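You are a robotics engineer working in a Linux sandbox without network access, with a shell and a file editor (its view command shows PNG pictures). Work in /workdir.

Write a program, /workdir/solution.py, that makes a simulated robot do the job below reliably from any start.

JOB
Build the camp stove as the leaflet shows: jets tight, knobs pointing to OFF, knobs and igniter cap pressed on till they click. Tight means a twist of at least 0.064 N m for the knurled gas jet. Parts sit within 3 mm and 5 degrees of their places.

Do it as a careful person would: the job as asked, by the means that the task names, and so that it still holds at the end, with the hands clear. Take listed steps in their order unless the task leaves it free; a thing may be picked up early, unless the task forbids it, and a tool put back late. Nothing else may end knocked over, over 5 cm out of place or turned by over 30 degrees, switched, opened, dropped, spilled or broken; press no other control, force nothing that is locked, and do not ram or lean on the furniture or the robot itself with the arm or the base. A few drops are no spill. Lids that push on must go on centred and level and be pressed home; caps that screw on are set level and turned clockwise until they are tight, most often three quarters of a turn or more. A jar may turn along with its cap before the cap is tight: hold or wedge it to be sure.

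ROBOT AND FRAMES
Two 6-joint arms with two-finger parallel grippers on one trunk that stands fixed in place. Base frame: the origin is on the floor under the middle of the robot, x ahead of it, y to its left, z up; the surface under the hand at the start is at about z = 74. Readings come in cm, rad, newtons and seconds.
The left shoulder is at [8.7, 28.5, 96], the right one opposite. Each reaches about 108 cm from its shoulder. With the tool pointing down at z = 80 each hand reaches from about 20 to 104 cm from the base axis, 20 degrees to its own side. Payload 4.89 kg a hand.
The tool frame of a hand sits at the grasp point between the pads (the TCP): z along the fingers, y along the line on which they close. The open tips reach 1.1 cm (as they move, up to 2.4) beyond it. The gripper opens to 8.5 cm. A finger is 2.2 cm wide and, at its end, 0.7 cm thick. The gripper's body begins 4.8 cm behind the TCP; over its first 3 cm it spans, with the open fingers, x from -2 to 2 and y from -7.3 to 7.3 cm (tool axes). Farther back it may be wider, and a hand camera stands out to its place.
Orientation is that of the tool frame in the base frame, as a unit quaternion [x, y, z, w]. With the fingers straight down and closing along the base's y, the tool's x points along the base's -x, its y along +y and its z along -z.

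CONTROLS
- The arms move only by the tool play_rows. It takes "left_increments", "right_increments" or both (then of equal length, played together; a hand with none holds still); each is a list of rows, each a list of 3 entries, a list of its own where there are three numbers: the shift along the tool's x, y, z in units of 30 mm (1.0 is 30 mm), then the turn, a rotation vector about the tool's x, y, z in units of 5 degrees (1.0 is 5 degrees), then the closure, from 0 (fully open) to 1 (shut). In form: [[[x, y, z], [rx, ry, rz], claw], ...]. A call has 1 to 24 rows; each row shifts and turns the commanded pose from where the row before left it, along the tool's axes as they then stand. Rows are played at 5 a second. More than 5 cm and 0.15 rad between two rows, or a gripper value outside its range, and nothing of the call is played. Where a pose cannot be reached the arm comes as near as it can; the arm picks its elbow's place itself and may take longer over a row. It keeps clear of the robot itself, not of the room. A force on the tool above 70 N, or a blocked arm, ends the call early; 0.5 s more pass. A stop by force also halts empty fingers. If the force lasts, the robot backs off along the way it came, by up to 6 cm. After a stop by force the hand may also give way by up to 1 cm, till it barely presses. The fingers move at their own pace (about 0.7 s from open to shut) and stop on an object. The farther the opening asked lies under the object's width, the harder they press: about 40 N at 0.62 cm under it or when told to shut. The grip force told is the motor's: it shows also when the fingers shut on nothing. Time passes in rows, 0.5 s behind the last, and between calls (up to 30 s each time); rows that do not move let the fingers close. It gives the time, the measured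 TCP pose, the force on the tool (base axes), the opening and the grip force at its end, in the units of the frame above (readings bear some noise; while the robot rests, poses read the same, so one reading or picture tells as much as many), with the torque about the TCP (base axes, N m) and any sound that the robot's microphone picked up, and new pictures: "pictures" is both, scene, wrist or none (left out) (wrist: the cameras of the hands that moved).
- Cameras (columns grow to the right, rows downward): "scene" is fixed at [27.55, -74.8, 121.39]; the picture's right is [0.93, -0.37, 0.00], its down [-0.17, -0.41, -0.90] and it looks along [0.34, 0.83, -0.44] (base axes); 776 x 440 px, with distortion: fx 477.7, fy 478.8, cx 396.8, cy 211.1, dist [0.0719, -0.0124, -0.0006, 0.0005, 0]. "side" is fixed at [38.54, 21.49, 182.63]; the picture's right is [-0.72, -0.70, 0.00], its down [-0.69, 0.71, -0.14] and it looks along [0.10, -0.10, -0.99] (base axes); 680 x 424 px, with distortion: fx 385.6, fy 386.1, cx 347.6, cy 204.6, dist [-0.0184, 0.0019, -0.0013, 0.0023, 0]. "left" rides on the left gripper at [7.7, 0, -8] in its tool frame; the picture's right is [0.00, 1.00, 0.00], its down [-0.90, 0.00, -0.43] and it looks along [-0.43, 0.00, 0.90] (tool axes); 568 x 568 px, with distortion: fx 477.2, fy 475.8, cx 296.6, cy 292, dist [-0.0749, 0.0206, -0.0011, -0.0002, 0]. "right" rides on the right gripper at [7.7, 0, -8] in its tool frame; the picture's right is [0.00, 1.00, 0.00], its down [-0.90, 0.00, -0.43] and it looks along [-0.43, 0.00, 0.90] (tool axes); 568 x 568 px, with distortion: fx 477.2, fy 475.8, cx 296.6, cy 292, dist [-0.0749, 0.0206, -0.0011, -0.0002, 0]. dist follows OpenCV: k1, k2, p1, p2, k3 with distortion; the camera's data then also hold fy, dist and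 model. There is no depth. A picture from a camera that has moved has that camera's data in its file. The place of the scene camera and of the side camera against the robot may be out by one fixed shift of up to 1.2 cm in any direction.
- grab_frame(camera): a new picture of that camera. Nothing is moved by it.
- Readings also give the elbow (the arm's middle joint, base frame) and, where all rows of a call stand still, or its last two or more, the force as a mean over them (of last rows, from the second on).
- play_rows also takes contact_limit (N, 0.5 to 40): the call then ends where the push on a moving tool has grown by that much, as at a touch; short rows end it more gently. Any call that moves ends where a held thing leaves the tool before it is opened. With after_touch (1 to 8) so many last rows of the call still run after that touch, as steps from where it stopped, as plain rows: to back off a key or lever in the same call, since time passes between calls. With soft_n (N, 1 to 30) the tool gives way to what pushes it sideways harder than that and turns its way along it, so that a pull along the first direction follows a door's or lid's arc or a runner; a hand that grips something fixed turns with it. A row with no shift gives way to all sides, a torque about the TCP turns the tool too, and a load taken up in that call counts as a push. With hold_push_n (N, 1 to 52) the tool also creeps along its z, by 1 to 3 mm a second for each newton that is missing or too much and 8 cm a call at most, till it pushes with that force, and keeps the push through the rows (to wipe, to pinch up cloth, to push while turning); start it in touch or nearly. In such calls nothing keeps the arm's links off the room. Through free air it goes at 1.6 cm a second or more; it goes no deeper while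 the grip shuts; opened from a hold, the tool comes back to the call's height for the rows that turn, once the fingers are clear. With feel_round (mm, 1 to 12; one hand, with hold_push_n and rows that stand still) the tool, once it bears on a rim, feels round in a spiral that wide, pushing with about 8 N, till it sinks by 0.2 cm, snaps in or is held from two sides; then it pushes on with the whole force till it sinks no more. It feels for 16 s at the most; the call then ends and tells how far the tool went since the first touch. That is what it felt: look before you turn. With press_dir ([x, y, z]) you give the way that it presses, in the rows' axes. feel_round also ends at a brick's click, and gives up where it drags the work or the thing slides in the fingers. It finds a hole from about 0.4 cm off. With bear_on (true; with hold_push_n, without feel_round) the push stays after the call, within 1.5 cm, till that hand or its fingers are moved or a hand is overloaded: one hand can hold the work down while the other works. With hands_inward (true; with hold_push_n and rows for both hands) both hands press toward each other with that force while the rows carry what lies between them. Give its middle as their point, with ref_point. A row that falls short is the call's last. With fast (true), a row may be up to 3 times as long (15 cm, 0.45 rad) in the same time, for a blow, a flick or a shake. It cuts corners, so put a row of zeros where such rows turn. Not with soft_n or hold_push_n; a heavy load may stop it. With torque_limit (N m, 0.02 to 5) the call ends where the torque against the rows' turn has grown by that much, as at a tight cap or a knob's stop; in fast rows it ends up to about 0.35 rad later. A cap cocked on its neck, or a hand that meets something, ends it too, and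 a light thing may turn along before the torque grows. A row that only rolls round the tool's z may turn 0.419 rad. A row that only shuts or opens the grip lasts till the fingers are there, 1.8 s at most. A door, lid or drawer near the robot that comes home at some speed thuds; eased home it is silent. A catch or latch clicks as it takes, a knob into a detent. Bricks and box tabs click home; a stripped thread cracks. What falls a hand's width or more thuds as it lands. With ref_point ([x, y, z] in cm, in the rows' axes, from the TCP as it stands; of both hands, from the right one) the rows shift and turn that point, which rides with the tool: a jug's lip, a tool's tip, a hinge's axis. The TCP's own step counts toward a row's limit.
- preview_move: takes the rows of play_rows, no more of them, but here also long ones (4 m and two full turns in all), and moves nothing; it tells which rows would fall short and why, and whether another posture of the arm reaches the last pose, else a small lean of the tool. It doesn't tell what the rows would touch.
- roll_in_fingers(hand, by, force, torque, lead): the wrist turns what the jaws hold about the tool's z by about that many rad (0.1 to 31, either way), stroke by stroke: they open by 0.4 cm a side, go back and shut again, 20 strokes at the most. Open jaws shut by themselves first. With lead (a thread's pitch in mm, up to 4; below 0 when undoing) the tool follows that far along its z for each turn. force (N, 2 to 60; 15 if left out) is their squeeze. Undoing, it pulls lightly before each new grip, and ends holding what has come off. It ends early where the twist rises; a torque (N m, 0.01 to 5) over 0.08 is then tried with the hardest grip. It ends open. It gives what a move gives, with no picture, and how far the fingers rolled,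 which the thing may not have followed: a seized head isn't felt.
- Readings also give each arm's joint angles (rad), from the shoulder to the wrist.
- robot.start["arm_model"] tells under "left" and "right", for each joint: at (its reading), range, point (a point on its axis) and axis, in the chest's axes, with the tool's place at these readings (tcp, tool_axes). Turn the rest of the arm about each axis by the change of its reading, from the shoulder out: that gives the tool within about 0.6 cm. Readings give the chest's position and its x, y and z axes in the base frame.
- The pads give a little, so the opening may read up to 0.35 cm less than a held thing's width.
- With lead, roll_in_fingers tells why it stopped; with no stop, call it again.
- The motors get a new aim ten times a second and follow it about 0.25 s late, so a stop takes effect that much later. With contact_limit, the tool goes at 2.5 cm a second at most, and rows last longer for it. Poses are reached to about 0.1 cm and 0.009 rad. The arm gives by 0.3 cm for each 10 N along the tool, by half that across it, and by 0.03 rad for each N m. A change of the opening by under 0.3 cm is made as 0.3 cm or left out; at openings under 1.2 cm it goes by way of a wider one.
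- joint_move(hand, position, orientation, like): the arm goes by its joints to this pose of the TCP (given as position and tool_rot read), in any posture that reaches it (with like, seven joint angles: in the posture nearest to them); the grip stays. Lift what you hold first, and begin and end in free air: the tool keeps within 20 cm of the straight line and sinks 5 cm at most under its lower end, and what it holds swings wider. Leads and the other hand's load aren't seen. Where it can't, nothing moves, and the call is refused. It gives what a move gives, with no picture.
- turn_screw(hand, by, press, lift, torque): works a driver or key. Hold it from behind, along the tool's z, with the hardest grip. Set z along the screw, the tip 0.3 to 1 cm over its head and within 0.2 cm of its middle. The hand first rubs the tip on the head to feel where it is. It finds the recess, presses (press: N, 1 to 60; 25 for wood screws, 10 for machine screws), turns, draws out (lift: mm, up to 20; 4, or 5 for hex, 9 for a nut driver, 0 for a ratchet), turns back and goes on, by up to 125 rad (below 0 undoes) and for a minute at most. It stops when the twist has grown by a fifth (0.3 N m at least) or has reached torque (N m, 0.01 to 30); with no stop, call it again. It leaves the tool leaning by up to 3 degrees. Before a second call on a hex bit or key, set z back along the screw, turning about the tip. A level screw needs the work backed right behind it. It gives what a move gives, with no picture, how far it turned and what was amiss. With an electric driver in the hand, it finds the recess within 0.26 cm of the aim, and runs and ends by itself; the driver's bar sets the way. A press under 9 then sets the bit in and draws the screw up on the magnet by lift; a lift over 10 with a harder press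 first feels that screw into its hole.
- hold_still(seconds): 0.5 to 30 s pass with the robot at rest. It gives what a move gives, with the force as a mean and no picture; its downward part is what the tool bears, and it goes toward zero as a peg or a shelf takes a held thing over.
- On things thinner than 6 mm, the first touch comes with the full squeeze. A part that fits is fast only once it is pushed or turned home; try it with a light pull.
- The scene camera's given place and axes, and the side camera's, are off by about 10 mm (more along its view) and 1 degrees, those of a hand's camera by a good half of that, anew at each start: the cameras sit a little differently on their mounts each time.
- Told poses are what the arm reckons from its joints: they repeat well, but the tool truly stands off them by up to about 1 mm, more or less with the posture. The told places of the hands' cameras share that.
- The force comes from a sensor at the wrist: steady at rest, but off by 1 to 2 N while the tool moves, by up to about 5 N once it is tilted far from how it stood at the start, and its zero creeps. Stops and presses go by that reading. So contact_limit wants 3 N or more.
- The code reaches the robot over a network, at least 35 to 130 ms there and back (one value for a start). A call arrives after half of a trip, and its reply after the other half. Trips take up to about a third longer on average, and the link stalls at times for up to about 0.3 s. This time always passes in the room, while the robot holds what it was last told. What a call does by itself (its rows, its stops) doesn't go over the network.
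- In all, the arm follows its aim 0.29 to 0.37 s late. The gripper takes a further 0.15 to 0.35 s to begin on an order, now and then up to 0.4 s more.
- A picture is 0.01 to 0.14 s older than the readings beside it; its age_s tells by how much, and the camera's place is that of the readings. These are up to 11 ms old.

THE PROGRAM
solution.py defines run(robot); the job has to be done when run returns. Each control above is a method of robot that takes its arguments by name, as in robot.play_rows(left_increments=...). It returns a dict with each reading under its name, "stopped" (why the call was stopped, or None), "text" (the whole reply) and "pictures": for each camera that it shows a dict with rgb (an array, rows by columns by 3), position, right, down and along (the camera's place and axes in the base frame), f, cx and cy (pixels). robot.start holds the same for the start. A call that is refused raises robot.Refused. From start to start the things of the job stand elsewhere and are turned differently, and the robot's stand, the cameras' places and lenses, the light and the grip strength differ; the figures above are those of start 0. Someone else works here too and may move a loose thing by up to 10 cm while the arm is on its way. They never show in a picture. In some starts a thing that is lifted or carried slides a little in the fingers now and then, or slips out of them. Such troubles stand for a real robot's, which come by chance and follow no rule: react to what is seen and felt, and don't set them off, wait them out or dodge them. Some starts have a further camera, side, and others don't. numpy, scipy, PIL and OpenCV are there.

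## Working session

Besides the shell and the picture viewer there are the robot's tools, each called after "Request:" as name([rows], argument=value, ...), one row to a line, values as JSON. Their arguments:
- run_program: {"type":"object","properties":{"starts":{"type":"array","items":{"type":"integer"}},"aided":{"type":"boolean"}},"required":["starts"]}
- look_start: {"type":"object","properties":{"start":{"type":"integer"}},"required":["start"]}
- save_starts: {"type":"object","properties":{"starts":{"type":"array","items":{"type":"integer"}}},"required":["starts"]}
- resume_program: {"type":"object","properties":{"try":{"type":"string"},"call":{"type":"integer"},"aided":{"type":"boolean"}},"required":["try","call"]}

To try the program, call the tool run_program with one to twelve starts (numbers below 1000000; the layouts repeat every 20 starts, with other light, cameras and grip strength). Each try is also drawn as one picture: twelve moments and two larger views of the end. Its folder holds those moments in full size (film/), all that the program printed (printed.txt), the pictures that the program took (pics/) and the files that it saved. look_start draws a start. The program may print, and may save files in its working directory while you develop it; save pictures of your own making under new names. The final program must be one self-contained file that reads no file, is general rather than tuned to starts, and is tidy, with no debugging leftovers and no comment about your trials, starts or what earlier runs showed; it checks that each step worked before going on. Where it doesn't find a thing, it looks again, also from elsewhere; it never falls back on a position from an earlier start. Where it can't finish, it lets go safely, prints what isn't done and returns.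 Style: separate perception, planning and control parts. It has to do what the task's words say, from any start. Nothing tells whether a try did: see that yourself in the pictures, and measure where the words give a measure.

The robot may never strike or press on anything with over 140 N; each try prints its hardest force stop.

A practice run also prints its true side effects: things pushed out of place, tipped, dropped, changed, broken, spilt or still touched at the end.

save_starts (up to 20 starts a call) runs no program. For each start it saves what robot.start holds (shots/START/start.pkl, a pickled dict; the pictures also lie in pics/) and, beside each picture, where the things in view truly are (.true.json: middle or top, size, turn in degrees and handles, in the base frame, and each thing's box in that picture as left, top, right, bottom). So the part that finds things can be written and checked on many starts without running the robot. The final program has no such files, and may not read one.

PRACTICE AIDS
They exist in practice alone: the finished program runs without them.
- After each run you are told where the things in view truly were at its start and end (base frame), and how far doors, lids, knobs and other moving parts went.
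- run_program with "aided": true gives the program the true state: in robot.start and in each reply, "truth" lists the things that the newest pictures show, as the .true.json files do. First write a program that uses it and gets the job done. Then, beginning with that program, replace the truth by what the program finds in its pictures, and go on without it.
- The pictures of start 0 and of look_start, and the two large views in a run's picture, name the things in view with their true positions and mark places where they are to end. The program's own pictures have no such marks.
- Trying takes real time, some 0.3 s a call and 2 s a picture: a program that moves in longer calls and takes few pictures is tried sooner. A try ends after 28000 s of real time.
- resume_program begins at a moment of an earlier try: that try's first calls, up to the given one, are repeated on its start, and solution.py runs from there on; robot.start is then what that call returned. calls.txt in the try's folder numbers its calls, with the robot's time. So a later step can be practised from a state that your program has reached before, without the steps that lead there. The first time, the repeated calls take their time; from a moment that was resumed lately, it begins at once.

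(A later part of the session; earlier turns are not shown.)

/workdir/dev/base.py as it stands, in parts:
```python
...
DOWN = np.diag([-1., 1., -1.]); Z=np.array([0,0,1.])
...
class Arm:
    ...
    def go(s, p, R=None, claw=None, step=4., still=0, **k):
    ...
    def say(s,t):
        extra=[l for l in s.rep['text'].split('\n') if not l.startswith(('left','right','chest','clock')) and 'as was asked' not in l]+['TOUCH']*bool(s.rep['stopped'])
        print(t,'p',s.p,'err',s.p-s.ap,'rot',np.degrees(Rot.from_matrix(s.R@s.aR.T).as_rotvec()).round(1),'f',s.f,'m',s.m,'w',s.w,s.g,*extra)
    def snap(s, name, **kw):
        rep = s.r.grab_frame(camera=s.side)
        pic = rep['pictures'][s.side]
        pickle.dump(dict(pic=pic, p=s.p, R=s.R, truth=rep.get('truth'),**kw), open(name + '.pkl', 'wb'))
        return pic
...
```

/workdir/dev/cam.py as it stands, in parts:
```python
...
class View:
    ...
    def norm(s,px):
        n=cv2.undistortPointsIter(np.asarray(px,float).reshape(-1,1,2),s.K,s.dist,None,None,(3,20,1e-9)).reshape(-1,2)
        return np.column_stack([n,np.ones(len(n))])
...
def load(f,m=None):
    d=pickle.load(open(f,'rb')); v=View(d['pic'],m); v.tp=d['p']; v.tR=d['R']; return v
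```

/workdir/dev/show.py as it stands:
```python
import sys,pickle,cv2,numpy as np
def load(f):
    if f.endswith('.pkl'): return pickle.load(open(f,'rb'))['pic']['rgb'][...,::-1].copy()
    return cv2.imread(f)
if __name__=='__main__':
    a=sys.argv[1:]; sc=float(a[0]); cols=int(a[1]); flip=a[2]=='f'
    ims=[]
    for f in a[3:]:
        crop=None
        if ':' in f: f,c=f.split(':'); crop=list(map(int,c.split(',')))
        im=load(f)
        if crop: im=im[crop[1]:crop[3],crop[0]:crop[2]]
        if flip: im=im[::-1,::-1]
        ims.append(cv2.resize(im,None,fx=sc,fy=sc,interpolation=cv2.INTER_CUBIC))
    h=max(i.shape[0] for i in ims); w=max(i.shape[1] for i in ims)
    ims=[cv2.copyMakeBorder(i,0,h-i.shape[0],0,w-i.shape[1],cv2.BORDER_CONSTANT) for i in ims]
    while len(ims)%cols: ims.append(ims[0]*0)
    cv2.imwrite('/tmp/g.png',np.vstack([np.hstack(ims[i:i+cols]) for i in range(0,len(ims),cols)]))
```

View /tmp/g1.png

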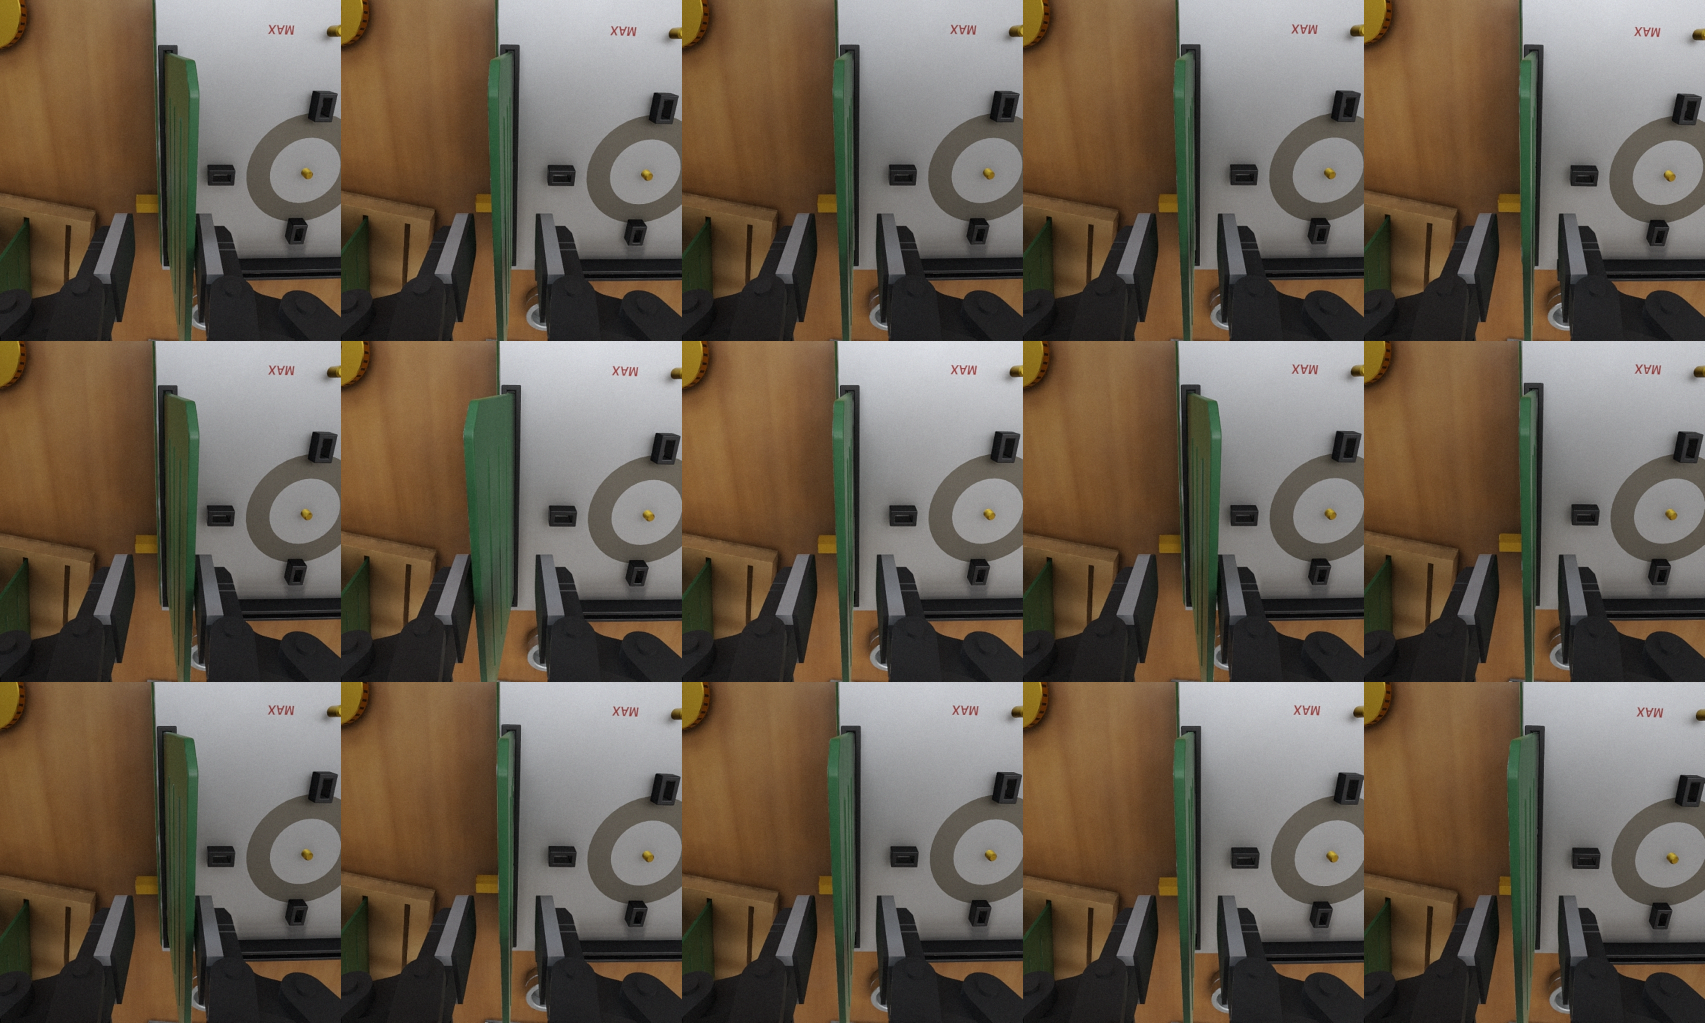

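View /tmp/g.png

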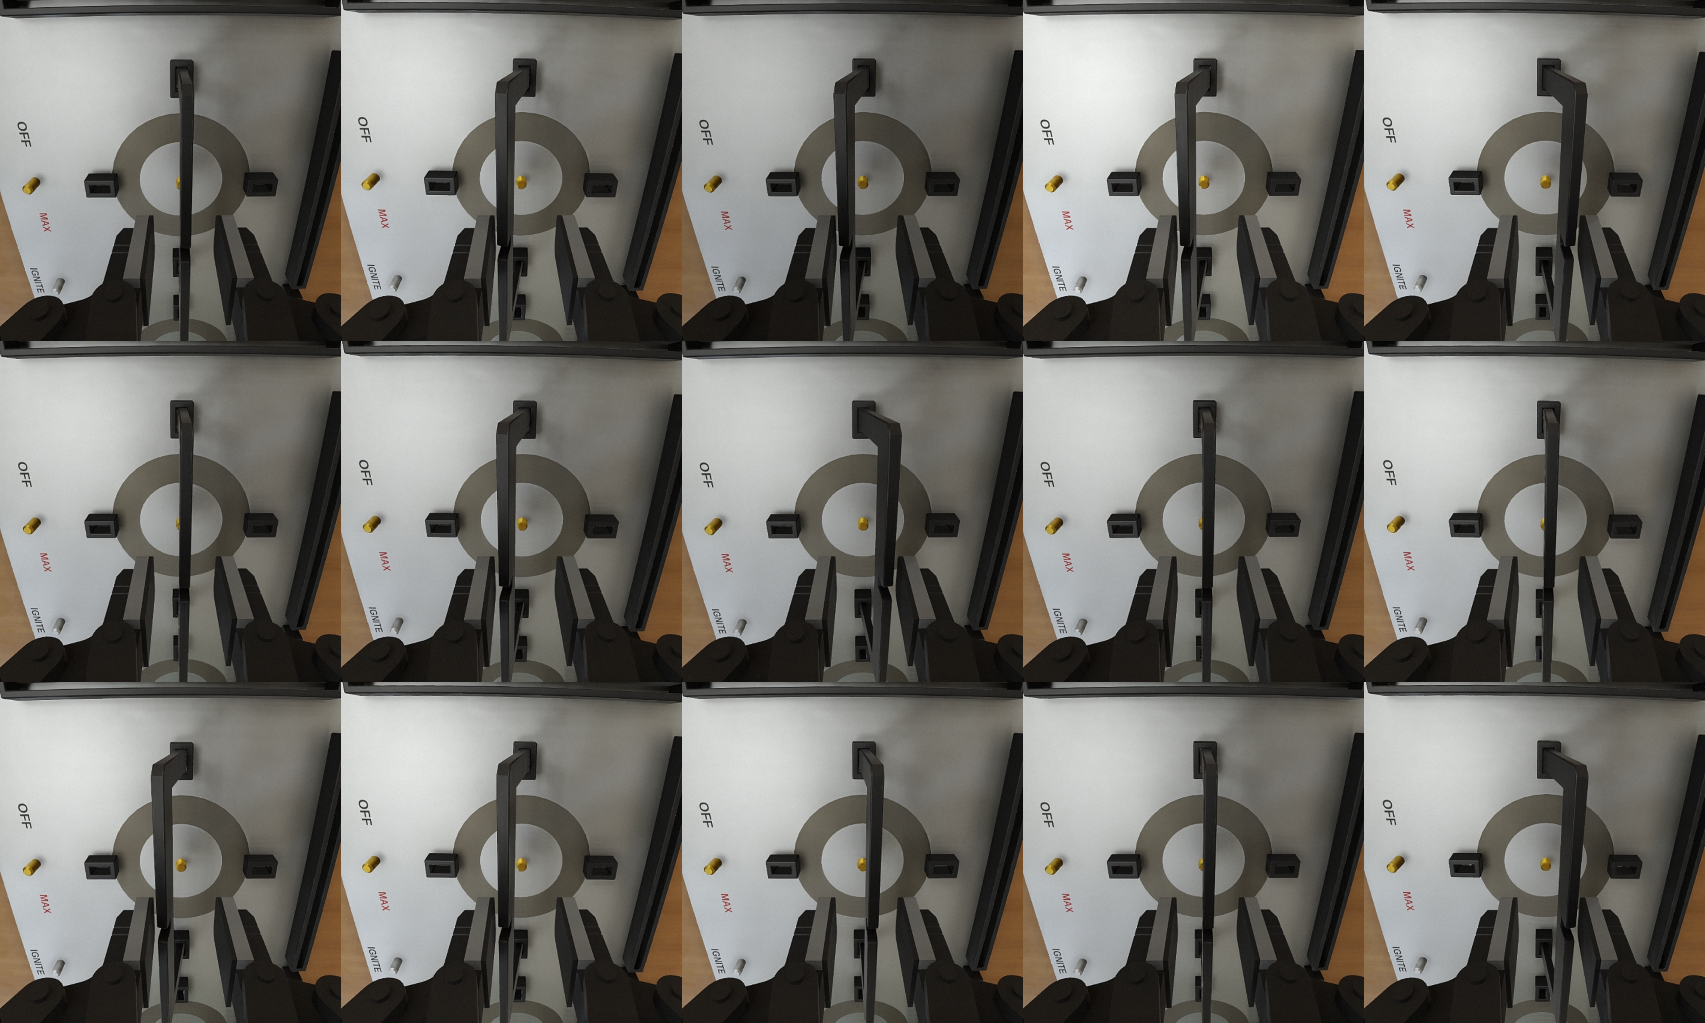

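```bash
cd /workdir
cat > solution.py <<'E'
import sys; sys.path.insert(0,'/workdir/dev')
from base import *
def run(robot):
    t0=time.time(); print('t0',t0)
    L, R = Arm(robot, 'left'), Arm(robot, 'right')
    for A in (L,R): A.go([A.p[0],A.p[1],117],DOWN)
    for A,s in ((R,-1),(L,1)):
        for i,(x,y) in enumerate([(68,14),(43,14),(43,42),(68,42)]):
            A.go([x,s*y,117],DOWN,still=1); A.snap('sv_%s%d'%(A.side[0],i))
            if np.linalg.norm(A.p-A.ap)>.3: A.say('short')
    print('t1',time.time(),time.time()-t0,A.rep['clock'])
E
python - <<'E'
import pickle,numpy as np,json
for s in (0,7):
    d=pickle.load(open(f'/workdir/shots/{s}/start.pkl','rb'))
    if s==0: print(d.keys()); print(json.dumps(d['arm_model'])[:2600]); print({k:v for k,v in d['pictures']['left'].items() if k!='rgb'})
for s in range(20):
    d=pickle.load(open(f'/workdir/shots/{s}/start.pkl','rb'))
    print(s,d['left_position'],d['right_position'],d['left_tool_rot'],d['chest position'])
E
```

```text
dict_keys(['stopped', 'text', 'clock', 'left_position', 'left_tool_rot', 'left_ft_force', 'left_moment', 'left_gripper_width', 'left_gripper_force', 'left_joint angles', 'left_elbow', 'right_position', 'right_tool_rot', 'right_ft_force', 'right_moment', 'right_gripper_width', 'right_gripper_force', 'right_joint angles', 'right_elbow', 'chest position', 'chest axes', 'pictures', 'arm_model'])
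{"left": {"at": [-0.19373, 0.16197, 0.0, 1.52646, 1.68843, 1.5708, -0.19391], "range": [[-2.96706, 2.96706], [-1.65806, 1.95477], [0.0, 0.0], [0.03491, 2.86234], [-1.15192, 4.76475], [-2.96706, 2.96706], [-3.05433, 3.05433]], "point": [[6.0, 42.0, 0.0], [8.66, 28.46, 0.0], [8.66, 28.46, 0.0], [12.86, 42.63, 41.94], [51.06, 50.12, 37.34], [53.51, 37.66, 37.34], [63.32, 39.59, 27.34]], "axis": [[0.0, 0.0, -1.0], [-0.1924, 0.9813, 0.0], [0.0, 0.0, 0.0], [-0.1924, 0.9813, 0.0], [0.1924, -0.9813, 0.0], [0.9813, 0.1924, -0.0002], [0.0002, 0.0, 1.0]], "slides": [false, false, false, false, false, false, false], "tcp": [63.32, 39.59, 13.13], "tool_axes": [[-1.0, 0.0003, 0.0002], [0.0003, 1.0, 0.0], [-0.0002, 0.0, -1.0]]}, "right": {"at": [0.20228, 0.35029, 0.0, 1.47271, 1.82265, 1.5701, 0.20193], "range": [[-2.96706, 2.96706], [-1.65806, 1.95477], [0.0, 0.0], [0.03491, 2.86234], [-1.15192, 4.76475], [-2.96706, 2.96706], [-3.05433, 3.05433]], "point": [[6.0, -42.0, 0.0], [3.23, -28.48, 0.0], [3.23, -28.48, 0.0], [20.15, -38.38, 39.92], [57.34, -30.76, 30.13], [54.79, -18.32, 30.13], [64.58, -16.3, 20.13]], "axis": [[0.0, 0.0, 1.0], [-0.2008, 0.9796, 0.0], [0.0, 0.0, 0.0], [-0.2008, 0.9796, 0.0], [0.2008, -0.9796, 0.0], [-0.9796, -0.2008, 0.0005], [-0.0006, 0.0006, -1.0]], "slides": [false, false, false, false, false, false, false], "tcp": [64.57, -16.3, 5.92], "tool_axes": [[-1.0, -0.0003, 0.0006], [-0.0003, 1.0, 0.0006], [-0.0006, 0.0006, -1.0]]}}
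{'position': array([ 55.61,  39.58, 117.2 ]), 'right': array([-6.e-04,  1.e+00, -9.e-04]), 'down': array([9.025e-01, 9.000e-04, 4.308e-01]), 'along': array([ 4.308e-01, -6.000e-04, -9.025e-01]), 'f': 477.2, 'cx': 296.6, 'cy': 292.0, 'fy': 475.8, 'dist': array([-0.0749,  0.0206, -0.0011, -0.0002,  0.    ]), 'model': 'radial', 'age_s': 0.036}
0 [63.32, 39.59, 109.13] [64.57, -16.32, 101.92] [0.0, 1.0, 0.0, 0.0] [-0.01, 0.0, 96.0]
1 [69.39, 26.98, 104.05] [63.7, -36.46, 104.74] [0.0, 1.0, 0.0, -0.001] [0.01, 0.01, 95.99]
2 [50.22, 25.01, 110.28] [56.28, -21.83, 109.41] [-0.001, 1.0, 0.001, 0.0] [-0.01, 0.01, 96.0]
3 [53.08, 17.99, 107.71] [51.73, -35.82, 103.43] [0.0, 1.0, 0.0, 0.0] [-0.01, -0.0, 95.99]
4 [51.78, 21.49, 106.38] [56.87, -17.88, 102.62] [0.0, 1.0, 0.0, 0.0] [-0.02, 0.01, 96.0]
5 [60.52, 30.15, 109.5] [53.05, -18.12, 108.41] [0.0, 1.0, -0.001, 0.001] [0.0, -0.01, 95.99]
6 [53.91, 15.29, 106.44] [63.18, -24.34, 104.81] [0.0, 1.0, 0.0, 0.0] [-0.01, -0.01, 96.0]
7 [54.68, 12.47, 103.89] [56.64, -34.3, 104.04] [0.0, 1.0, 0.0, 0.001] [0.01, 0.01, 96.0]
8 [54.62, 12.68, 110.5] [69.85, -32.5, 101.8] [0.0, 1.0, 0.0, 0.0] [-0.01, 0.02, 96.01]
9 [56.15, 24.91, 105.59] [63.35, -14.62, 102.74] [0.0, 1.0, 0.0, 0.0] [-0.01, -0.02, 96.01]
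10 [53.29, 17.3, 100.43] [67.95, -34.61, 107.74] [0.0, 1.0, 0.0, 0.0] [-0.02, -0.0, 96.0]
11 [59.63, 36.09, 102.51] [53.6, -16.37, 110.16] [0.0, 1.0, 0.0, 0.0] [-0.02, -0.0, 95.99]
12 [56.88, 22.38, 104.94] [56.32, -25.25, 106.34] [0.0, 1.0, -0.001, 0.0] [0.02, -0.01, 96.01]
13 [67.68, 37.95, 102.91] [62.76, -20.81, 101.63] [0.0, 1.0, 0.0, 0.001] [-0.01, -0.01, 96.01]
14 [56.08, 43.82, 106.65] [55.24, -9.45, 109.1] [0.0, 1.0, 0.0, 0.0] [0.0, 0.01, 95.99]
15 [67.32, 38.7, 104.24] [55.43, -8.29, 106.05] [0.001, 1.0, 0.0, 0.0] [-0.02, 0.01, 96.0]
16 [61.53, 16.22, 102.83] [65.66, -30.73, 100.04] [0.0, 1.0, 0.0, 0.0] [-0.01, 0.01, 95.99]
17 [57.14, 38.78, 110.4] [54.93, -11.01, 100.32] [0.0, 1.0, 0.0, 0.0] [0.01, -0.0, 95.99]
18 [53.61, 16.43, 107.36] [65.6, -44.88, 110.26] [-0.001, 1.0, -0.001, 0.001] [0.01, -0.02, 95.99]
19 [59.09, 23.19, 101.5] [58.3, -17.25, 101.01] [0.0, 1.0, 0.0, 0.0] [-0.01, 0.0, 96.0]
```

Request:
run_program(starts=[0,1,2,3,4,5,6,7,8,9,10,11])

```text
start 0: the program ran to its end; ended at 20 s after 18 calls; force stops 0; side effects: none; picture: runs/010_start0/film.png
truly, at the start (base frame, cm): stove case middle [56.3, 3.1, 77.1], turned -89.0 degrees; wind shield middle [71.6, -22.7, 79.2], turned -10.0 degrees; wind shield middle [71.0, -26.3, 79.2], turned -10.0 degrees; wind shield middle [70.3, -29.8, 79.2], turned -10.0 degrees; wind shield middle [69.7, -33.4, 79.2], turned -10.0 degrees; long pot bar middle [68.3, 41.1, 77.7], turned -5.0 degrees; short pot bar middle [68.0, 37.5, 77.7], turned -5.0 degrees; burner cup middle [58.2, 52.2, 75.2], turned 85.0 degrees; flame ring middle [51.2, 41.4, 74.7], turned -26.0 degrees; burner cover middle [41.6, 41.8, 74.7], turned 158.0 degrees; long pot bar middle [67.7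, 33.9, 77.7], turned -5.0 degrees; short pot bar middle [67.4, 30.3, 77.7], turned -5.0 degrees; burner cup middle [75.0, -8.8, 75.2], turned 162.0 degrees; flame ring middle [48.0, -25.5, 74.7], turned 8.0 degrees; burner cover middle [53.1, -35.6, 74.7], turned 3.0 degrees; knurled gas jet middle [73.9, 20.9, 74.7], turned -122.0 degrees
truly, at the end (base frame, cm): stove case middle [56.3, 3.1, 77.1], turned -89.0 degrees; wind shield middle [71.6, -22.7, 79.2], turned -10.0 degrees; wind shield middle [71.0, -26.3, 79.2], turned -10.0 degrees; wind shield middle [70.3, -29.8, 79.2], turned -10.0 degrees; wind shield middle [69.7, -33.4, 79.2], turned -10.0 degrees; long pot bar middle [68.3, 41.1, 77.7], turned -5.0 degrees; short pot bar middle [68.0, 37.5, 77.7], turned -5.0 degrees; burner cup middle [58.2, 52.2, 75.2], turned 85.0 degrees; flame ring middle [51.2, 41.4, 74.7], turned -26.0 degrees; burner cover middle [41.6, 41.8, 74.7], turned 158.0 degrees; long pot bar middle [67.7, 33.9, 77.7], turned -5.0 degrees; short pot bar middle [67.4, 30.3, 77.7], turned -5.0 degrees; burner cup middle [75.0, -8.8, 75.2], turned 162.0 degrees; flame ring middle [48.0, -25.5, 74.7], turned 8.0 degrees; burner cover middle [53.1, -35.6, 74.7], turned 3.0 degrees; knurled gas jet middle [73.9, 20.9, 74.7], turned -122.0 degrees
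t0 1798641835.4936965
t1 1798641862.8528016 27.359105348587036 20.2

start 1: the program ran to its end; ended at 21 s after 18 calls; force stops 0; side effects: none; picture: runs/010_start1/film.png
truly, at the start (base frame, cm): stove case middle [67.6, 0.2, 77.1], turned -88.0 degrees; wind shield middle [81.5, -28.1, 79.2], turned -11.0 degrees; wind shield middle [80.9, -31.7, 79.2], turned -11.0 degrees; wind shield middle [80.2, -35.2, 79.2], turned -11.0 degrees; wind shield middle [79.6, -38.7, 79.2], turned -11.0 degrees; long pot bar middle [76.9, 34.7, 77.7], turned 1.0 degrees; short pot bar middle [77.0, 31.1, 77.7], turned 1.0 degrees; burner cup middle [78.8, 44.0, 75.2], turned -5.0 degrees; flame ring middle [51.5, 5.5, 74.7], turned -40.0 degrees; burner cover middle [63.8, 41.6, 74.7], turned -64.0 degrees; long pot bar middle [77.0, 27.5, 77.7], turned 1.0 degrees; short pot bar middle [77.0, 23.9, 77.7], turned 1.0 degrees; burner cup middle [64.5, -34.6, 75.2], turned 152.0 degrees; flame ring middle [61.9, -26.0, 74.7], turned 73.0 degrees; burner cover middle [54.2, -42.8, 74.7], turned -3.0 degrees; knurled gas jet middle [85.1, -0.5, 74.7], turned -50.0 degrees
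truly, at the end (base frame, cm): stove case middle [67.6, 0.2, 77.1], turned -88.0 degrees; wind shield middle [81.5, -28.1, 79.2], turned -11.0 degrees; wind shield middle [80.9, -31.7, 79.2], turned -11.0 degrees; wind shield middle [80.2, -35.2, 79.2], turned -11.0 degrees; wind shield middle [79.6, -38.7, 79.2], turned -11.0 degrees; long pot bar middle [76.9, 34.7, 77.7], turned 1.0 degrees; short pot bar middle [77.0, 31.1, 77.7], turned 1.0 degrees; burner cup middle [78.8, 44.0, 75.2], turned -5.0 degrees; flame ring middle [51.5, 5.5, 74.7], turned -40.0 degrees; burner cover middle [63.8, 41.6, 74.7], turned -64.0 degrees; long pot bar middle [77.0, 27.5, 77.7], turned 1.0 degrees; short pot bar middle [77.0, 23.9, 77.7], turned 1.0 degrees; burner cup middle [64.5, -34.6, 75.2], turned 152.0 degrees; flame ring middle [61.9, -26.0, 74.7], turned 73.0 degrees; burner cover middle [54.2, -42.8, 74.7], turned -3.0 degrees; knurled gas jet middle [85.1, -0.5, 74.7], turned -50.0 degrees
t0 1798641834.8034546
t1 1798641862.4244564 27.621002674102783 21.1

start 2: the program ran to its end; ended at 21 s after 18 calls; force stops 0; side effects: none; picture: runs/010_start2/film.png
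truly, at the start (base frame, cm): stove case middle [87.4, 8.5, 77.1], turned -88.0 degrees; wind shield middle [84.8, -14.5, 79.2], turned 2.0 degrees; wind shield middle [84.9, -18.1, 79.2], turned 2.0 degrees; wind shield middle [85.1, -21.7, 79.2], turned 2.0 degrees; wind shield middle [85.2, -25.3, 79.2], turned 2.0 degrees; long pot bar middle [92.5, 47.4, 77.7], turned 15.0 degrees; short pot bar middle [93.4, 43.9, 77.7], turned 15.0 degrees; burner cup middle [62.6, 20.7, 75.2], turned -161.0 degrees; flame ring middle [64.1, 32.3, 74.7], turned 57.0 degrees; burner cover middle [66.1, 49.7, 74.7], turned -156.0 degrees; long pot bar middle [94.3, 40.5, 77.7], turned 15.0 degrees; short pot bar middle [95.2, 37.0, 77.7], turned 15.0 degrees; burner cup middle [91.8, -35.9, 75.2], turned -70.0 degrees; flame ring middle [70.9, -19.8, 74.7], turned 144.0 degrees; burner cover middle [64.2, -32.1, 74.7], turned -50.0 degrees; knurled gas jet middle [72.3, 38.5, 74.7], turned 19.0 degrees
truly, at the end (base frame, cm): stove case middle [87.4, 8.5, 77.1], turned -88.0 degrees; wind shield middle [84.8, -14.5, 79.2], turned 2.0 degrees; wind shield middle [84.9, -18.1, 79.2], turned 2.0 degrees; wind shield middle [85.1, -21.7, 79.2], turned 2.0 degrees; wind shield middle [85.2, -25.3, 79.2], turned 2.0 degrees; long pot bar middle [92.5, 47.4, 77.7], turned 15.0 degrees; short pot bar middle [93.4, 43.9, 77.7], turned 15.0 degrees; burner cup middle [62.6, 20.7, 75.2], turned -161.0 degrees; flame ring middle [64.1, 32.3, 74.7], turned 57.0 degrees; burner cover middle [66.1, 49.7, 74.7], turned -156.0 degrees; long pot bar middle [94.3, 40.5, 77.7], turned 15.0 degrees; short pot bar middle [95.2, 37.0, 77.7], turned 15.0 degrees; burner cup middle [91.8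, -35.9, 75.2], turned -70.0 degrees; flame ring middle [70.9, -19.8, 74.7], turned 144.0 degrees; burner cover middle [64.2, -32.1, 74.7], turned -50.0 degrees; knurled gas jet middle [72.3, 38.5, 74.7], turned 19.0 degrees
t0 1798641716.1085966
t1 1798641753.067371 36.95877528190613 20.5

start 3: the program ran to its end; ended at 22 s after 18 calls; force stops 0; side effects: none; picture: runs/010_start3/film.png
truly, at the start (base frame, cm): stove case middle [61.3, -0.5, 77.1], turned -88.0 degrees; wind shield middle [68.1, -29.1, 79.2], turned 29.0 degrees; wind shield middle [69.8, -32.2, 79.2], turned 29.0 degrees; wind shield middle [71.5, -35.4, 79.2], turned 29.0 degrees; wind shield middle [73.2, -38.6, 79.2], turned 29.0 degrees; long pot bar middle [68.6, 39.3, 77.7], turned 8.0 degrees; short pot bar middle [69.1, 35.7, 77.7], turned 8.0 degrees; burner cup middle [79.6, -3.7, 75.2], turned -157.0 degrees; flame ring middle [48.4, 23.4, 74.7], turned 174.0 degrees; burner cover middle [47.6, 34.9, 74.7], turned 154.0 degrees; long pot bar middle [69.6, 32.1, 77.7], turned 8.0 degrees; short pot bar middle [70.1, 28.5, 77.7], turned 8.0 degrees; burner cup middle [45.7, -21.2, 75.2], turned 164.0 degrees; flame ring middle [46.9, -30.4, 74.7], turned 61.0 degrees; burner cover middle [53.7, -40.4, 74.7], turned -12.0 degrees; knurled gas jet middle [57.0, 32.1, 74.7], turned -98.0 degrees
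truly, at the end (base frame, cm): stove case middle [61.3, -0.5, 77.1], turned -88.0 degrees; wind shield middle [68.1, -29.1, 79.2], turned 29.0 degrees; wind shield middle [69.8, -32.2, 79.2], turned 29.0 degrees; wind shield middle [71.5, -35.4, 79.2], turned 29.0 degrees; wind shield middle [73.2, -38.6, 79.2], turned 29.0 degrees; long pot bar middle [68.6, 39.3, 77.7], turned 8.0 degrees; short pot bar middle [69.1, 35.7, 77.7], turned 8.0 degrees; burner cup middle [79.6, -3.7, 75.2], turned -157.0 degrees; flame ring middle [48.4, 23.4, 74.7], turned 174.0 degrees; burner cover middle [47.6, 34.9, 74.7], turned 154.0 degrees; long pot bar middle [69.6, 32.1, 77.7], turned 8.0 degrees; short pot bar middle [70.1, 28.5, 77.7], turned 8.0 degrees; burner cup middle [45.7, -21.2, 75.2], turned 164.0 degrees; flame ring middle [46.9, -30.4, 74.7], turned 61.0 degrees; burner cover middle [53.7, -40.4, 74.7], turned -12.0 degrees; knurled gas jet middle [57.0, 32.1, 74.7], turned -98.0 degrees
t0 1798641835.6764462
t1 1798641863.7808852 28.10443949699402 21.7

start 4: the program ran to its end; ended at 21 s after 18 calls; force stops 0; side effects: none; picture: runs/010_start4/film.png
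truly, at the start (base frame, cm): stove case middle [80.9, 4.6, 77.1], turned -82.0 degrees; wind shield middle [86.1, -21.3, 79.2], turned 3.0 degrees; wind shield middle [86.3, -24.9, 79.2], turned 3.0 degrees; wind shield middle [86.5, -28.5, 79.2], turned 3.0 degrees; wind shield middle [86.7, -32.1, 79.2], turned 3.0 degrees; long pot bar middle [84.4, 39.7, 77.7], turned 4.0 degrees; short pot bar middle [84.6, 36.1, 77.7], turned 4.0 degrees; burner cup middle [71.1, 50.4, 75.2], turned -23.0 degrees; flame ring middle [68.1, 38.3, 74.7], turned 53.0 degrees; burner cover middle [93.8, 50.6, 74.7], turned -174.0 degrees; long pot bar middle [84.9, 32.5, 77.7], turned 4.0 degrees; short pot bar middle [85.1, 28.9, 77.7], turned 4.0 degrees; burner cup middle [61.6, -19.0, 75.2], turned 107.0 degrees; flame ring middle [77.2, -42.2, 74.7], turned -50.0 degrees; burner cover middle [66.3, -34.6, 74.7], turned -170.0 degrees; knurled gas jet middle [61.6, 27.5, 74.7], turned 169.0 degrees
truly, at the end (base frame, cm): stove case middle [80.9, 4.6, 77.1], turned -82.0 degrees; wind shield middle [86.1, -21.3, 79.2], turned 3.0 degrees; wind shield middle [86.3, -24.9, 79.2], turned 3.0 degrees; wind shield middle [86.5, -28.5, 79.2], turned 3.0 degrees; wind shield middle [86.7, -32.1, 79.2], turned 3.0 degrees; long pot bar middle [84.4, 39.7, 77.7], turned 4.0 degrees; short pot bar middle [84.6, 36.1, 77.7], turned 4.0 degrees; burner cup middle [71.1, 50.4, 75.2], turned -23.0 degrees; flame ring middle [68.1, 38.3, 74.7], turned 53.0 degrees; burner cover middle [93.8, 50.6, 74.7], turned -174.0 degrees; long pot bar middle [84.9, 32.5, 77.7], turned 4.0 degrees; short pot bar middle [85.1, 28.9, 77.7], turned 4.0 degrees; burner cup middle [61.6, -19.0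, 75.2], turned 107.0 degrees; flame ring middle [77.2, -42.2, 74.7], turned -50.0 degrees; burner cover middle [66.3, -34.6, 74.7], turned -170.0 degrees; knurled gas jet middle [61.6, 27.5, 74.7], turned 169.0 degrees
t0 1798641841.6994305
t1 1798641870.2247763 28.525346279144287 21.2

start 5: the program ran to its end; ended at 21 s after 18 calls; force stops 0; side effects: none; picture: runs/010_start5/film.png
truly, at the start (base frame, cm): stove case middle [59.1, 8.8, 77.1], turned -89.0 degrees; wind shield middle [68.5, -15.7, 79.2], turned -12.0 degrees; wind shield middle [67.7, -19.2, 79.2], turned -12.0 degrees; wind shield middle [67.0, -22.8, 79.2], turned -12.0 degrees; wind shield middle [66.2, -26.3, 79.2], turned -12.0 degrees; long pot bar middle [66.1, 43.5, 77.7], turned 6.0 degrees; short pot bar middle [66.5, 39.9, 77.7], turned 6.0 degrees; burner cup middle [53.4, 45.2, 75.2], turned -180.0 degrees; flame ring middle [61.1, 57.8, 74.7], turned 136.0 degrees; burner cover middle [53.2, 34.4, 74.7], turned 138.0 degrees; long pot bar middle [66.8, 36.3, 77.7], turned 6.0 degrees; short pot bar middle [67.2, 32.7, 77.7], turned 6.0 degrees; burner cup middle [50.4, -22.3, 75.2], turned -80.0 degrees; flame ring middle [51.0, -32.3, 74.7], turned -163.0 degrees; burner cover middle [41.4, -12.1, 74.7], turned -19.0 degrees; knurled gas jet middle [78.1, 42.2, 74.7], turned 80.0 degrees
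truly, at the end (base frame, cm): stove case middle [59.1, 8.8, 77.1], turned -89.0 degrees; wind shield middle [68.5, -15.7, 79.2], turned -12.0 degrees; wind shield middle [67.7, -19.2, 79.2], turned -12.0 degrees; wind shield middle [67.0, -22.8, 79.2], turned -12.0 degrees; wind shield middle [66.2, -26.3, 79.2], turned -12.0 degrees; long pot bar middle [66.1, 43.5, 77.7], turned 6.0 degrees; short pot bar middle [66.5, 39.9, 77.7], turned 6.0 degrees; burner cup middle [53.4, 45.2, 75.2], turned -180.0 degrees; flame ring middle [61.1, 57.8, 74.7], turned 136.0 degrees; burner cover middle [53.2, 34.4, 74.7], turned 138.0 degrees; long pot bar middle [66.8, 36.3, 77.7], turned 6.0 degrees; short pot bar middle [67.2, 32.7, 77.7], turned 6.0 degrees; burner cup middle [50.4, -22.3, 75.2], turned -80.0 degrees; flame ring middle [51.0, -32.3, 74.7], turned -163.0 degrees; burner cover middle [41.4, -12.1, 74.7], turned -19.0 degrees; knurled gas jet middle [78.1, 42.2, 74.7], turned 80.0 degrees
t0 1798641778.7754261
t1 1798641820.2259233 41.45049738883972 20.7

start 6: the program ran to its end; ended at 21 s after 18 calls; force stops 0; side effects: none; picture: runs/010_start6/film.png
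truly, at the start (base frame, cm): stove case middle [77.6, -1.2, 77.1], turned -91.0 degrees; wind shield middle [93.4, -25.4, 79.2], turned -4.0 degrees; wind shield middle [93.1, -28.9, 79.2], turned -4.0 degrees; wind shield middle [92.9, -32.5, 79.2], turned -4.0 degrees; wind shield middle [92.6, -36.1, 79.2], turned -4.0 degrees; long pot bar middle [84.7, 36.6, 77.7], turned 4.0 degrees; short pot bar middle [85.0, 33.0, 77.7], turned 4.0 degrees; burner cup middle [71.8, 23.6, 75.2], turned -136.0 degrees; flame ring middle [64.0, 28.7, 74.7], turned 91.0 degrees; burner cover middle [67.0, 40.5, 74.7], turned -144.0 degrees; long pot bar middle [85.2, 29.4, 77.7], turned 4.0 degrees; short pot bar middle [85.5, 25.8, 77.7], turned 4.0 degrees; burner cup middle [93.3, -5.5, 75.2], turned -168.0 degrees; flame ring middle [61.2, -20.5, 74.7], turned -161.0 degrees; burner cover middle [67.7, -29.8, 74.7], turned -80.0 degrees; knurled gas jet middle [71.9, 32.0, 74.7], turned 140.0 degrees
truly, at the end (base frame, cm): stove case middle [77.6, -1.2, 77.1], turned -91.0 degrees; wind shield middle [93.4, -25.4, 79.2], turned -4.0 degrees; wind shield middle [93.1, -28.9, 79.2], turned -4.0 degrees; wind shield middle [92.9, -32.5, 79.2], turned -4.0 degrees; wind shield middle [92.6, -36.1, 79.2], turned -4.0 degrees; long pot bar middle [84.7, 36.6, 77.7], turned 4.0 degrees; short pot bar middle [85.0, 33.0, 77.7], turned 4.0 degrees; burner cup middle [71.8, 23.6, 75.2], turned -136.0 degrees; flame ring middle [64.0, 28.7, 74.7], turned 91.0 degrees; burner cover middle [67.0, 40.5, 74.7], turned -144.0 degrees; long pot bar middle [85.2, 29.4, 77.7], turned 4.0 degrees; short pot bar middle [85.5, 25.8, 77.7], turned 4.0 degrees; burner cup middle [93.3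, -5.5, 75.2], turned -168.0 degrees; flame ring middle [61.2, -20.5, 74.7], turned -161.0 degrees; burner cover middle [67.7, -29.8, 74.7], turned -80.0 degrees; knurled gas jet middle [71.9, 32.0, 74.7], turned 140.0 degrees
t0 1798641769.924189
t1 1798641809.1729789 39.24879026412964 20.7

start 7: the program ran to its end; ended at 22 s after 18 calls; force stops 0; side effects: none; picture: runs/010_start7/film.png
truly, at the start (base frame, cm): stove case middle [63.0, -0.9, 77.1], turned -90.0 degrees; wind shield middle [73.3, -28.0, 79.2], turned 5.0 degrees; wind shield middle [73.6, -31.5, 79.2], turned 5.0 degrees; wind shield middle [73.9, -35.1, 79.2], turned 5.0 degrees; wind shield middle [74.2, -38.7, 79.2], turned 5.0 degrees; long pot bar middle [72.1, 39.4, 77.7], turned 14.0 degrees; short pot bar middle [73.0, 36.0, 77.7], turned 14.0 degrees; burner cup middle [82.7, 13.6, 75.2], turned -138.0 degrees; flame ring middle [58.2, 30.8, 74.7], turned -98.0 degrees; burner cover middle [46.2, 28.7, 74.7], turned -5.0 degrees; long pot bar middle [73.9, 32.5, 77.7], turned 14.0 degrees; short pot bar middle [74.8, 29.0, 77.7], turned 14.0 degrees; burner cup middle [49.6, -40.5, 75.2], turned 11.0 degrees; flame ring middle [47.5, -17.8, 74.7], turned -128.0 degrees; burner cover middle [51.4, -29.6, 74.7], turned 89.0 degrees; knurled gas jet middle [46.8, 20.1, 74.7], turned -164.0 degrees
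truly, at the end (base frame, cm): stove case middle [63.0, -0.9, 77.1], turned -90.0 degrees; wind shield middle [73.3, -28.0, 79.2], turned 5.0 degrees; wind shield middle [73.6, -31.5, 79.2], turned 5.0 degrees; wind shield middle [73.9, -35.1, 79.2], turned 5.0 degrees; wind shield middle [74.2, -38.7, 79.2], turned 5.0 degrees; long pot bar middle [72.1, 39.4, 77.7], turned 14.0 degrees; short pot bar middle [73.0, 36.0, 77.7], turned 14.0 degrees; burner cup middle [82.7, 13.6, 75.2], turned -138.0 degrees; flame ring middle [58.2, 30.8, 74.7], turned -98.0 degrees; burner cover middle [46.2, 28.7, 74.7], turned -5.0 degrees; long pot bar middle [73.9, 32.5, 77.7], turned 14.0 degrees; short pot bar middle [74.8, 29.0, 77.7], turned 14.0 degrees; burner cup middle [49.6, -40.5, 75.2], turned 11.0 degrees; flame ring middle [47.5, -17.8, 74.7], turned -128.0 degrees; burner cover middle [51.4, -29.6, 74.7], turned 89.0 degrees; knurled gas jet middle [46.8, 20.1, 74.7], turned -164.0 degrees
t0 1798641780.7568734
t1 1798641822.3671408 41.610268115997314 21.6

start 8: the program ran to its end; ended at 22 s after 18 calls; force stops 0; side effects: none; picture: runs/010_start8/film.png
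truly, at the start (base frame, cm): stove case middle [70.4, 0.2, 77.1], turned -87.0 degrees; wind shield middle [72.5, -27.1, 79.2], turned 7.0 degrees; wind shield middle [73.0, -30.6, 79.2], turned 7.0 degrees; wind shield middle [73.4, -34.2, 79.2], turned 7.0 degrees; wind shield middle [73.9, -37.8, 79.2], turned 7.0 degrees; long pot bar middle [71.3, 35.7, 77.7], turned 8.0 degrees; short pot bar middle [71.8, 32.1, 77.7], turned 8.0 degrees; burner cup middle [63.0, 45.1, 75.2], turned -113.0 degrees; flame ring middle [47.2, 38.1, 74.7], turned -178.0 degrees; burner cover middle [53.9, 17.8, 74.7], turned -164.0 degrees; long pot bar middle [72.3, 28.5, 77.7], turned 8.0 degrees; short pot bar middle [72.8, 24.9, 77.7], turned 8.0 degrees; burner cup middle [47.5, -37.9, 75.2], turned -20.0 degrees; flame ring middle [52.2, -11.2, 74.7], turned 178.0 degrees; burner cover middle [56.9, -25.8, 74.7], turned 61.0 degrees; knurled gas jet middle [59.9, 30.2, 74.7], turned -139.0 degrees
truly, at the end (base frame, cm): stove case middle [70.4, 0.2, 77.1], turned -87.0 degrees; wind shield middle [72.5, -27.1, 79.2], turned 7.0 degrees; wind shield middle [73.0, -30.6, 79.2], turned 7.0 degrees; wind shield middle [73.4, -34.2, 79.2], turned 7.0 degrees; wind shield middle [73.9, -37.8, 79.2], turned 7.0 degrees; long pot bar middle [71.3, 35.7, 77.7], turned 8.0 degrees; short pot bar middle [71.8, 32.1, 77.7], turned 8.0 degrees; burner cup middle [63.0, 45.1, 75.2], turned -113.0 degrees; flame ring middle [47.2, 38.1, 74.7], turned -178.0 degrees; burner cover middle [53.9, 17.8, 74.7], turned -164.0 degrees; long pot bar middle [72.3, 28.5, 77.7], turned 8.0 degrees; short pot bar middle [72.8, 24.9, 77.7], turned 8.0 degrees; burner cup middle [47.5, -37.9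, 75.2], turned -20.0 degrees; flame ring middle [52.2, -11.2, 74.7], turned 178.0 degrees; burner cover middle [56.9, -25.8, 74.7], turned 61.0 degrees; knurled gas jet middle [59.9, 30.2, 74.7], turned -139.0 degrees
t0 1798641716.1077561
t1 1798641753.5892174 37.48146200180054 22.3

start 9: the program ran to its end; ended at 20 s after 18 calls; force stops 0; side effects: none; picture: runs/010_start9/film.png
truly, at the start (base frame, cm): stove case middle [80.9, 6.0, 77.1], turned -88.0 degrees; wind shield middle [89.8, -22.9, 79.2], turned 0.0 degrees; wind shield middle [89.8, -26.5, 79.2], turned 0.0 degrees; wind shield middle [89.9, -30.1, 79.2], turned 0.0 degrees; wind shield middle [89.9, -33.7, 79.2], turned 0.0 degrees; long pot bar middle [82.2, 40.6, 77.7], turned -1.0 degrees; short pot bar middle [82.2, 37.0, 77.7], turned -1.0 degrees; burner cup middle [62.8, 21.4, 75.2], turned -95.0 degrees; flame ring middle [65.8, 49.4, 74.7], turned -92.0 degrees; burner cover middle [99.1, 43.8, 74.7], turned -63.0 degrees; long pot bar middle [82.1, 33.4, 77.7], turned -1.0 degrees; short pot bar middle [82.0, 29.8, 77.7], turned -1.0 degrees; burner cup middle [64.1, -0.2, 75.2], turned 174.0 degrees; flame ring middle [67.3, -18.1, 74.7], turned -83.0 degrees; burner cover middle [74.0, -28.0, 74.7], turned 119.0 degrees; knurled gas jet middle [57.2, 29.2, 74.7], turned 171.0 degrees
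truly, at the end (base frame, cm): stove case middle [80.9, 6.0, 77.1], turned -88.0 degrees; wind shield middle [89.8, -22.9, 79.2], turned 0.0 degrees; wind shield middle [89.8, -26.5, 79.2], turned 0.0 degrees; wind shield middle [89.9, -30.1, 79.2], turned 0.0 degrees; wind shield middle [89.9, -33.7, 79.2], turned 0.0 degrees; long pot bar middle [82.2, 40.6, 77.7], turned -1.0 degrees; short pot bar middle [82.2, 37.0, 77.7], turned -1.0 degrees; burner cup middle [62.8, 21.4, 75.2], turned -95.0 degrees; flame ring middle [65.8, 49.4, 74.7], turned -92.0 degrees; burner cover middle [99.1, 43.8, 74.7], turned -63.0 degrees; long pot bar middle [82.1, 33.4, 77.7], turned -1.0 degrees; short pot bar middle [82.0, 29.8, 77.7], turned -1.0 degrees; burner cup middle [64.1, -0.2, 75.2], turned 174.0 degrees; flame ring middle [67.3, -18.1, 74.7], turned -83.0 degrees; burner cover middle [74.0, -28.0, 74.7], turned 119.0 degrees; knurled gas jet middle [57.2, 29.2, 74.7], turned 171.0 degrees
t0 1798641716.0999146
t1 1798641751.1145027 35.014588832855225 20.1

start 10: the program ran to its end; ended at 22 s after 18 calls; force stops 0; side effects: none; picture: runs/010_start10/film.png
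truly, at the start (base frame, cm): stove case middle [73.0, 9.1, 77.1], turned -90.0 degrees; wind shield middle [85.8, -18.3, 79.2], turned -19.0 degrees; wind shield middle [84.6, -21.7, 79.2], turned -19.0 degrees; wind shield middle [83.4, -25.1, 79.2], turned -19.0 degrees; wind shield middle [82.2, -28.5, 79.2], turned -19.0 degrees; long pot bar middle [83.9, 48.2, 77.7], turned 14.0 degrees; short pot bar middle [84.8, 44.7, 77.7], turned 14.0 degrees; burner cup middle [61.7, 49.6, 75.2], turned 92.0 degrees; flame ring middle [70.3, 38.4, 74.7], turned -38.0 degrees; burner cover middle [74.3, 56.8, 74.7], turned 129.0 degrees; long pot bar middle [85.6, 41.2, 77.7], turned 14.0 degrees; short pot bar middle [86.5, 37.7, 77.7], turned 14.0 degrees; burner cup middle [68.6, -23.9, 75.2], turned -72.0 degrees; flame ring middle [57.9, -16.7, 74.7], turned 82.0 degrees; burner cover middle [62.5, -36.4, 74.7], turned -54.0 degrees; knurled gas jet middle [58.3, 16.9, 74.7], turned 22.0 degrees
truly, at the end (base frame, cm): stove case middle [73.0, 9.1, 77.1], turned -90.0 degrees; wind shield middle [85.8, -18.3, 79.2], turned -19.0 degrees; wind shield middle [84.6, -21.7, 79.2], turned -19.0 degrees; wind shield middle [83.4, -25.1, 79.2], turned -19.0 degrees; wind shield middle [82.2, -28.5, 79.2], turned -19.0 degrees; long pot bar middle [83.9, 48.2, 77.7], turned 14.0 degrees; short pot bar middle [84.8, 44.7, 77.7], turned 14.0 degrees; burner cup middle [61.7, 49.6, 75.2], turned 92.0 degrees; flame ring middle [70.3, 38.4, 74.7], turned -38.0 degrees; burner cover middle [74.3, 56.8, 74.7], turned 129.0 degrees; long pot bar middle [85.6, 41.2, 77.7], turned 14.0 degrees; short pot bar middle [86.5, 37.7, 77.7], turned 14.0 degrees; burner cup middle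 [68.6, -23.9, 75.2], turned -72.0 degrees; flame ring middle [57.9, -16.7, 74.7], turned 82.0 degrees; burner cover middle [62.5, -36.4, 74.7], turned -54.0 degrees; knurled gas jet middle [58.3, 16.9, 74.7], turned 22.0 degrees
t0 1798641776.6955884
t1 1798641817.5053303 40.80974292755127 21.9

start 11: the program ran to its end; ended at 22 s after 18 calls; force stops 0; side effects: none; picture: runs/010_start11/film.png
truly, at the start (base frame, cm): stove case middle [67.6, 14.2, 77.1], turned -90.0 degrees; wind shield middle [74.2, -14.3, 79.2], turned 5.0 degrees; wind shield middle [74.5, -17.9, 79.2], turned 5.0 degrees; wind shield middle [74.8, -21.5, 79.2], turned 5.0 degrees; wind shield middle [75.1, -25.1, 79.2], turned 5.0 degrees; long pot bar middle [86.0, 50.8, 77.7], turned 0.0 degrees; short pot bar middle [86.0, 47.2, 77.7], turned 0.0 degrees; burner cup middle [56.6, 48.7, 75.2], turned -32.0 degrees; flame ring middle [51.9, 28.7, 74.7], turned 20.0 degrees; burner cover middle [84.5, 28.7, 74.7], turned -67.0 degrees; long pot bar middle [86.0, 43.6, 77.7], turned 0.0 degrees; short pot bar middle [86.0, 40.0, 77.7], turned 0.0 degrees; burner cup middle [57.0, -10.1, 75.2], turned -177.0 degrees; flame ring middle [59.1, -25.1, 74.7], turned -48.0 degrees; burner cover middle [50.3, -30.7, 74.7], turned 23.0 degrees; knurled gas jet middle [59.4, 54.5, 74.7], turned 68.0 degrees
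truly, at the end (base frame, cm): stove case middle [67.6, 14.2, 77.1], turned -90.0 degrees; wind shield middle [74.2, -14.3, 79.2], turned 5.0 degrees; wind shield middle [74.5, -17.9, 79.2], turned 5.0 degrees; wind shield middle [74.8, -21.5, 79.2], turned 5.0 degrees; wind shield middle [75.1, -25.1, 79.2], turned 5.0 degrees; long pot bar middle [86.0, 50.8, 77.7], turned 0.0 degrees; short pot bar middle [86.0, 47.2, 77.7], turned 0.0 degrees; burner cup middle [56.6, 48.7, 75.2], turned -32.0 degrees; flame ring middle [51.9, 28.7, 74.7], turned 20.0 degrees; burner cover middle [84.5, 28.7, 74.7], turned -67.0 degrees; long pot bar middle [86.0, 43.6, 77.7], turned 0.0 degrees; short pot bar middle [86.0, 40.0, 77.7], turned 0.0 degrees; burner cup middle [57.0, -10.1, 75.2], turned -177.0 degrees; flame ring middle [59.1, -25.1, 74.7], turned -48.0 degrees; burner cover middle [50.3, -30.7, 74.7], turned 23.0 degrees; knurled gas jet middle [59.4, 54.5, 74.7], turned 68.0 degrees
t0 1798641716.1037953
t1 1798641755.8399603 39.736165285110474 21.9
```

```bash
cd /workdir; python dev/show.py 0.8 4 f runs/010_start2/sv_{l3,l0,r0,r3,l2,l1,r1,r2}.pkl; cp /tmp/g.png /tmp/g1.png;  python dev/show.py 0.6 6 f runs/010_start{0,1,3,4,5,6,7,8,9,10,11}/sv_l1.pkl runs/010_start{0,3,5,8,9,10,11}/sv_r1.pkl
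```

```text
(no output)
```

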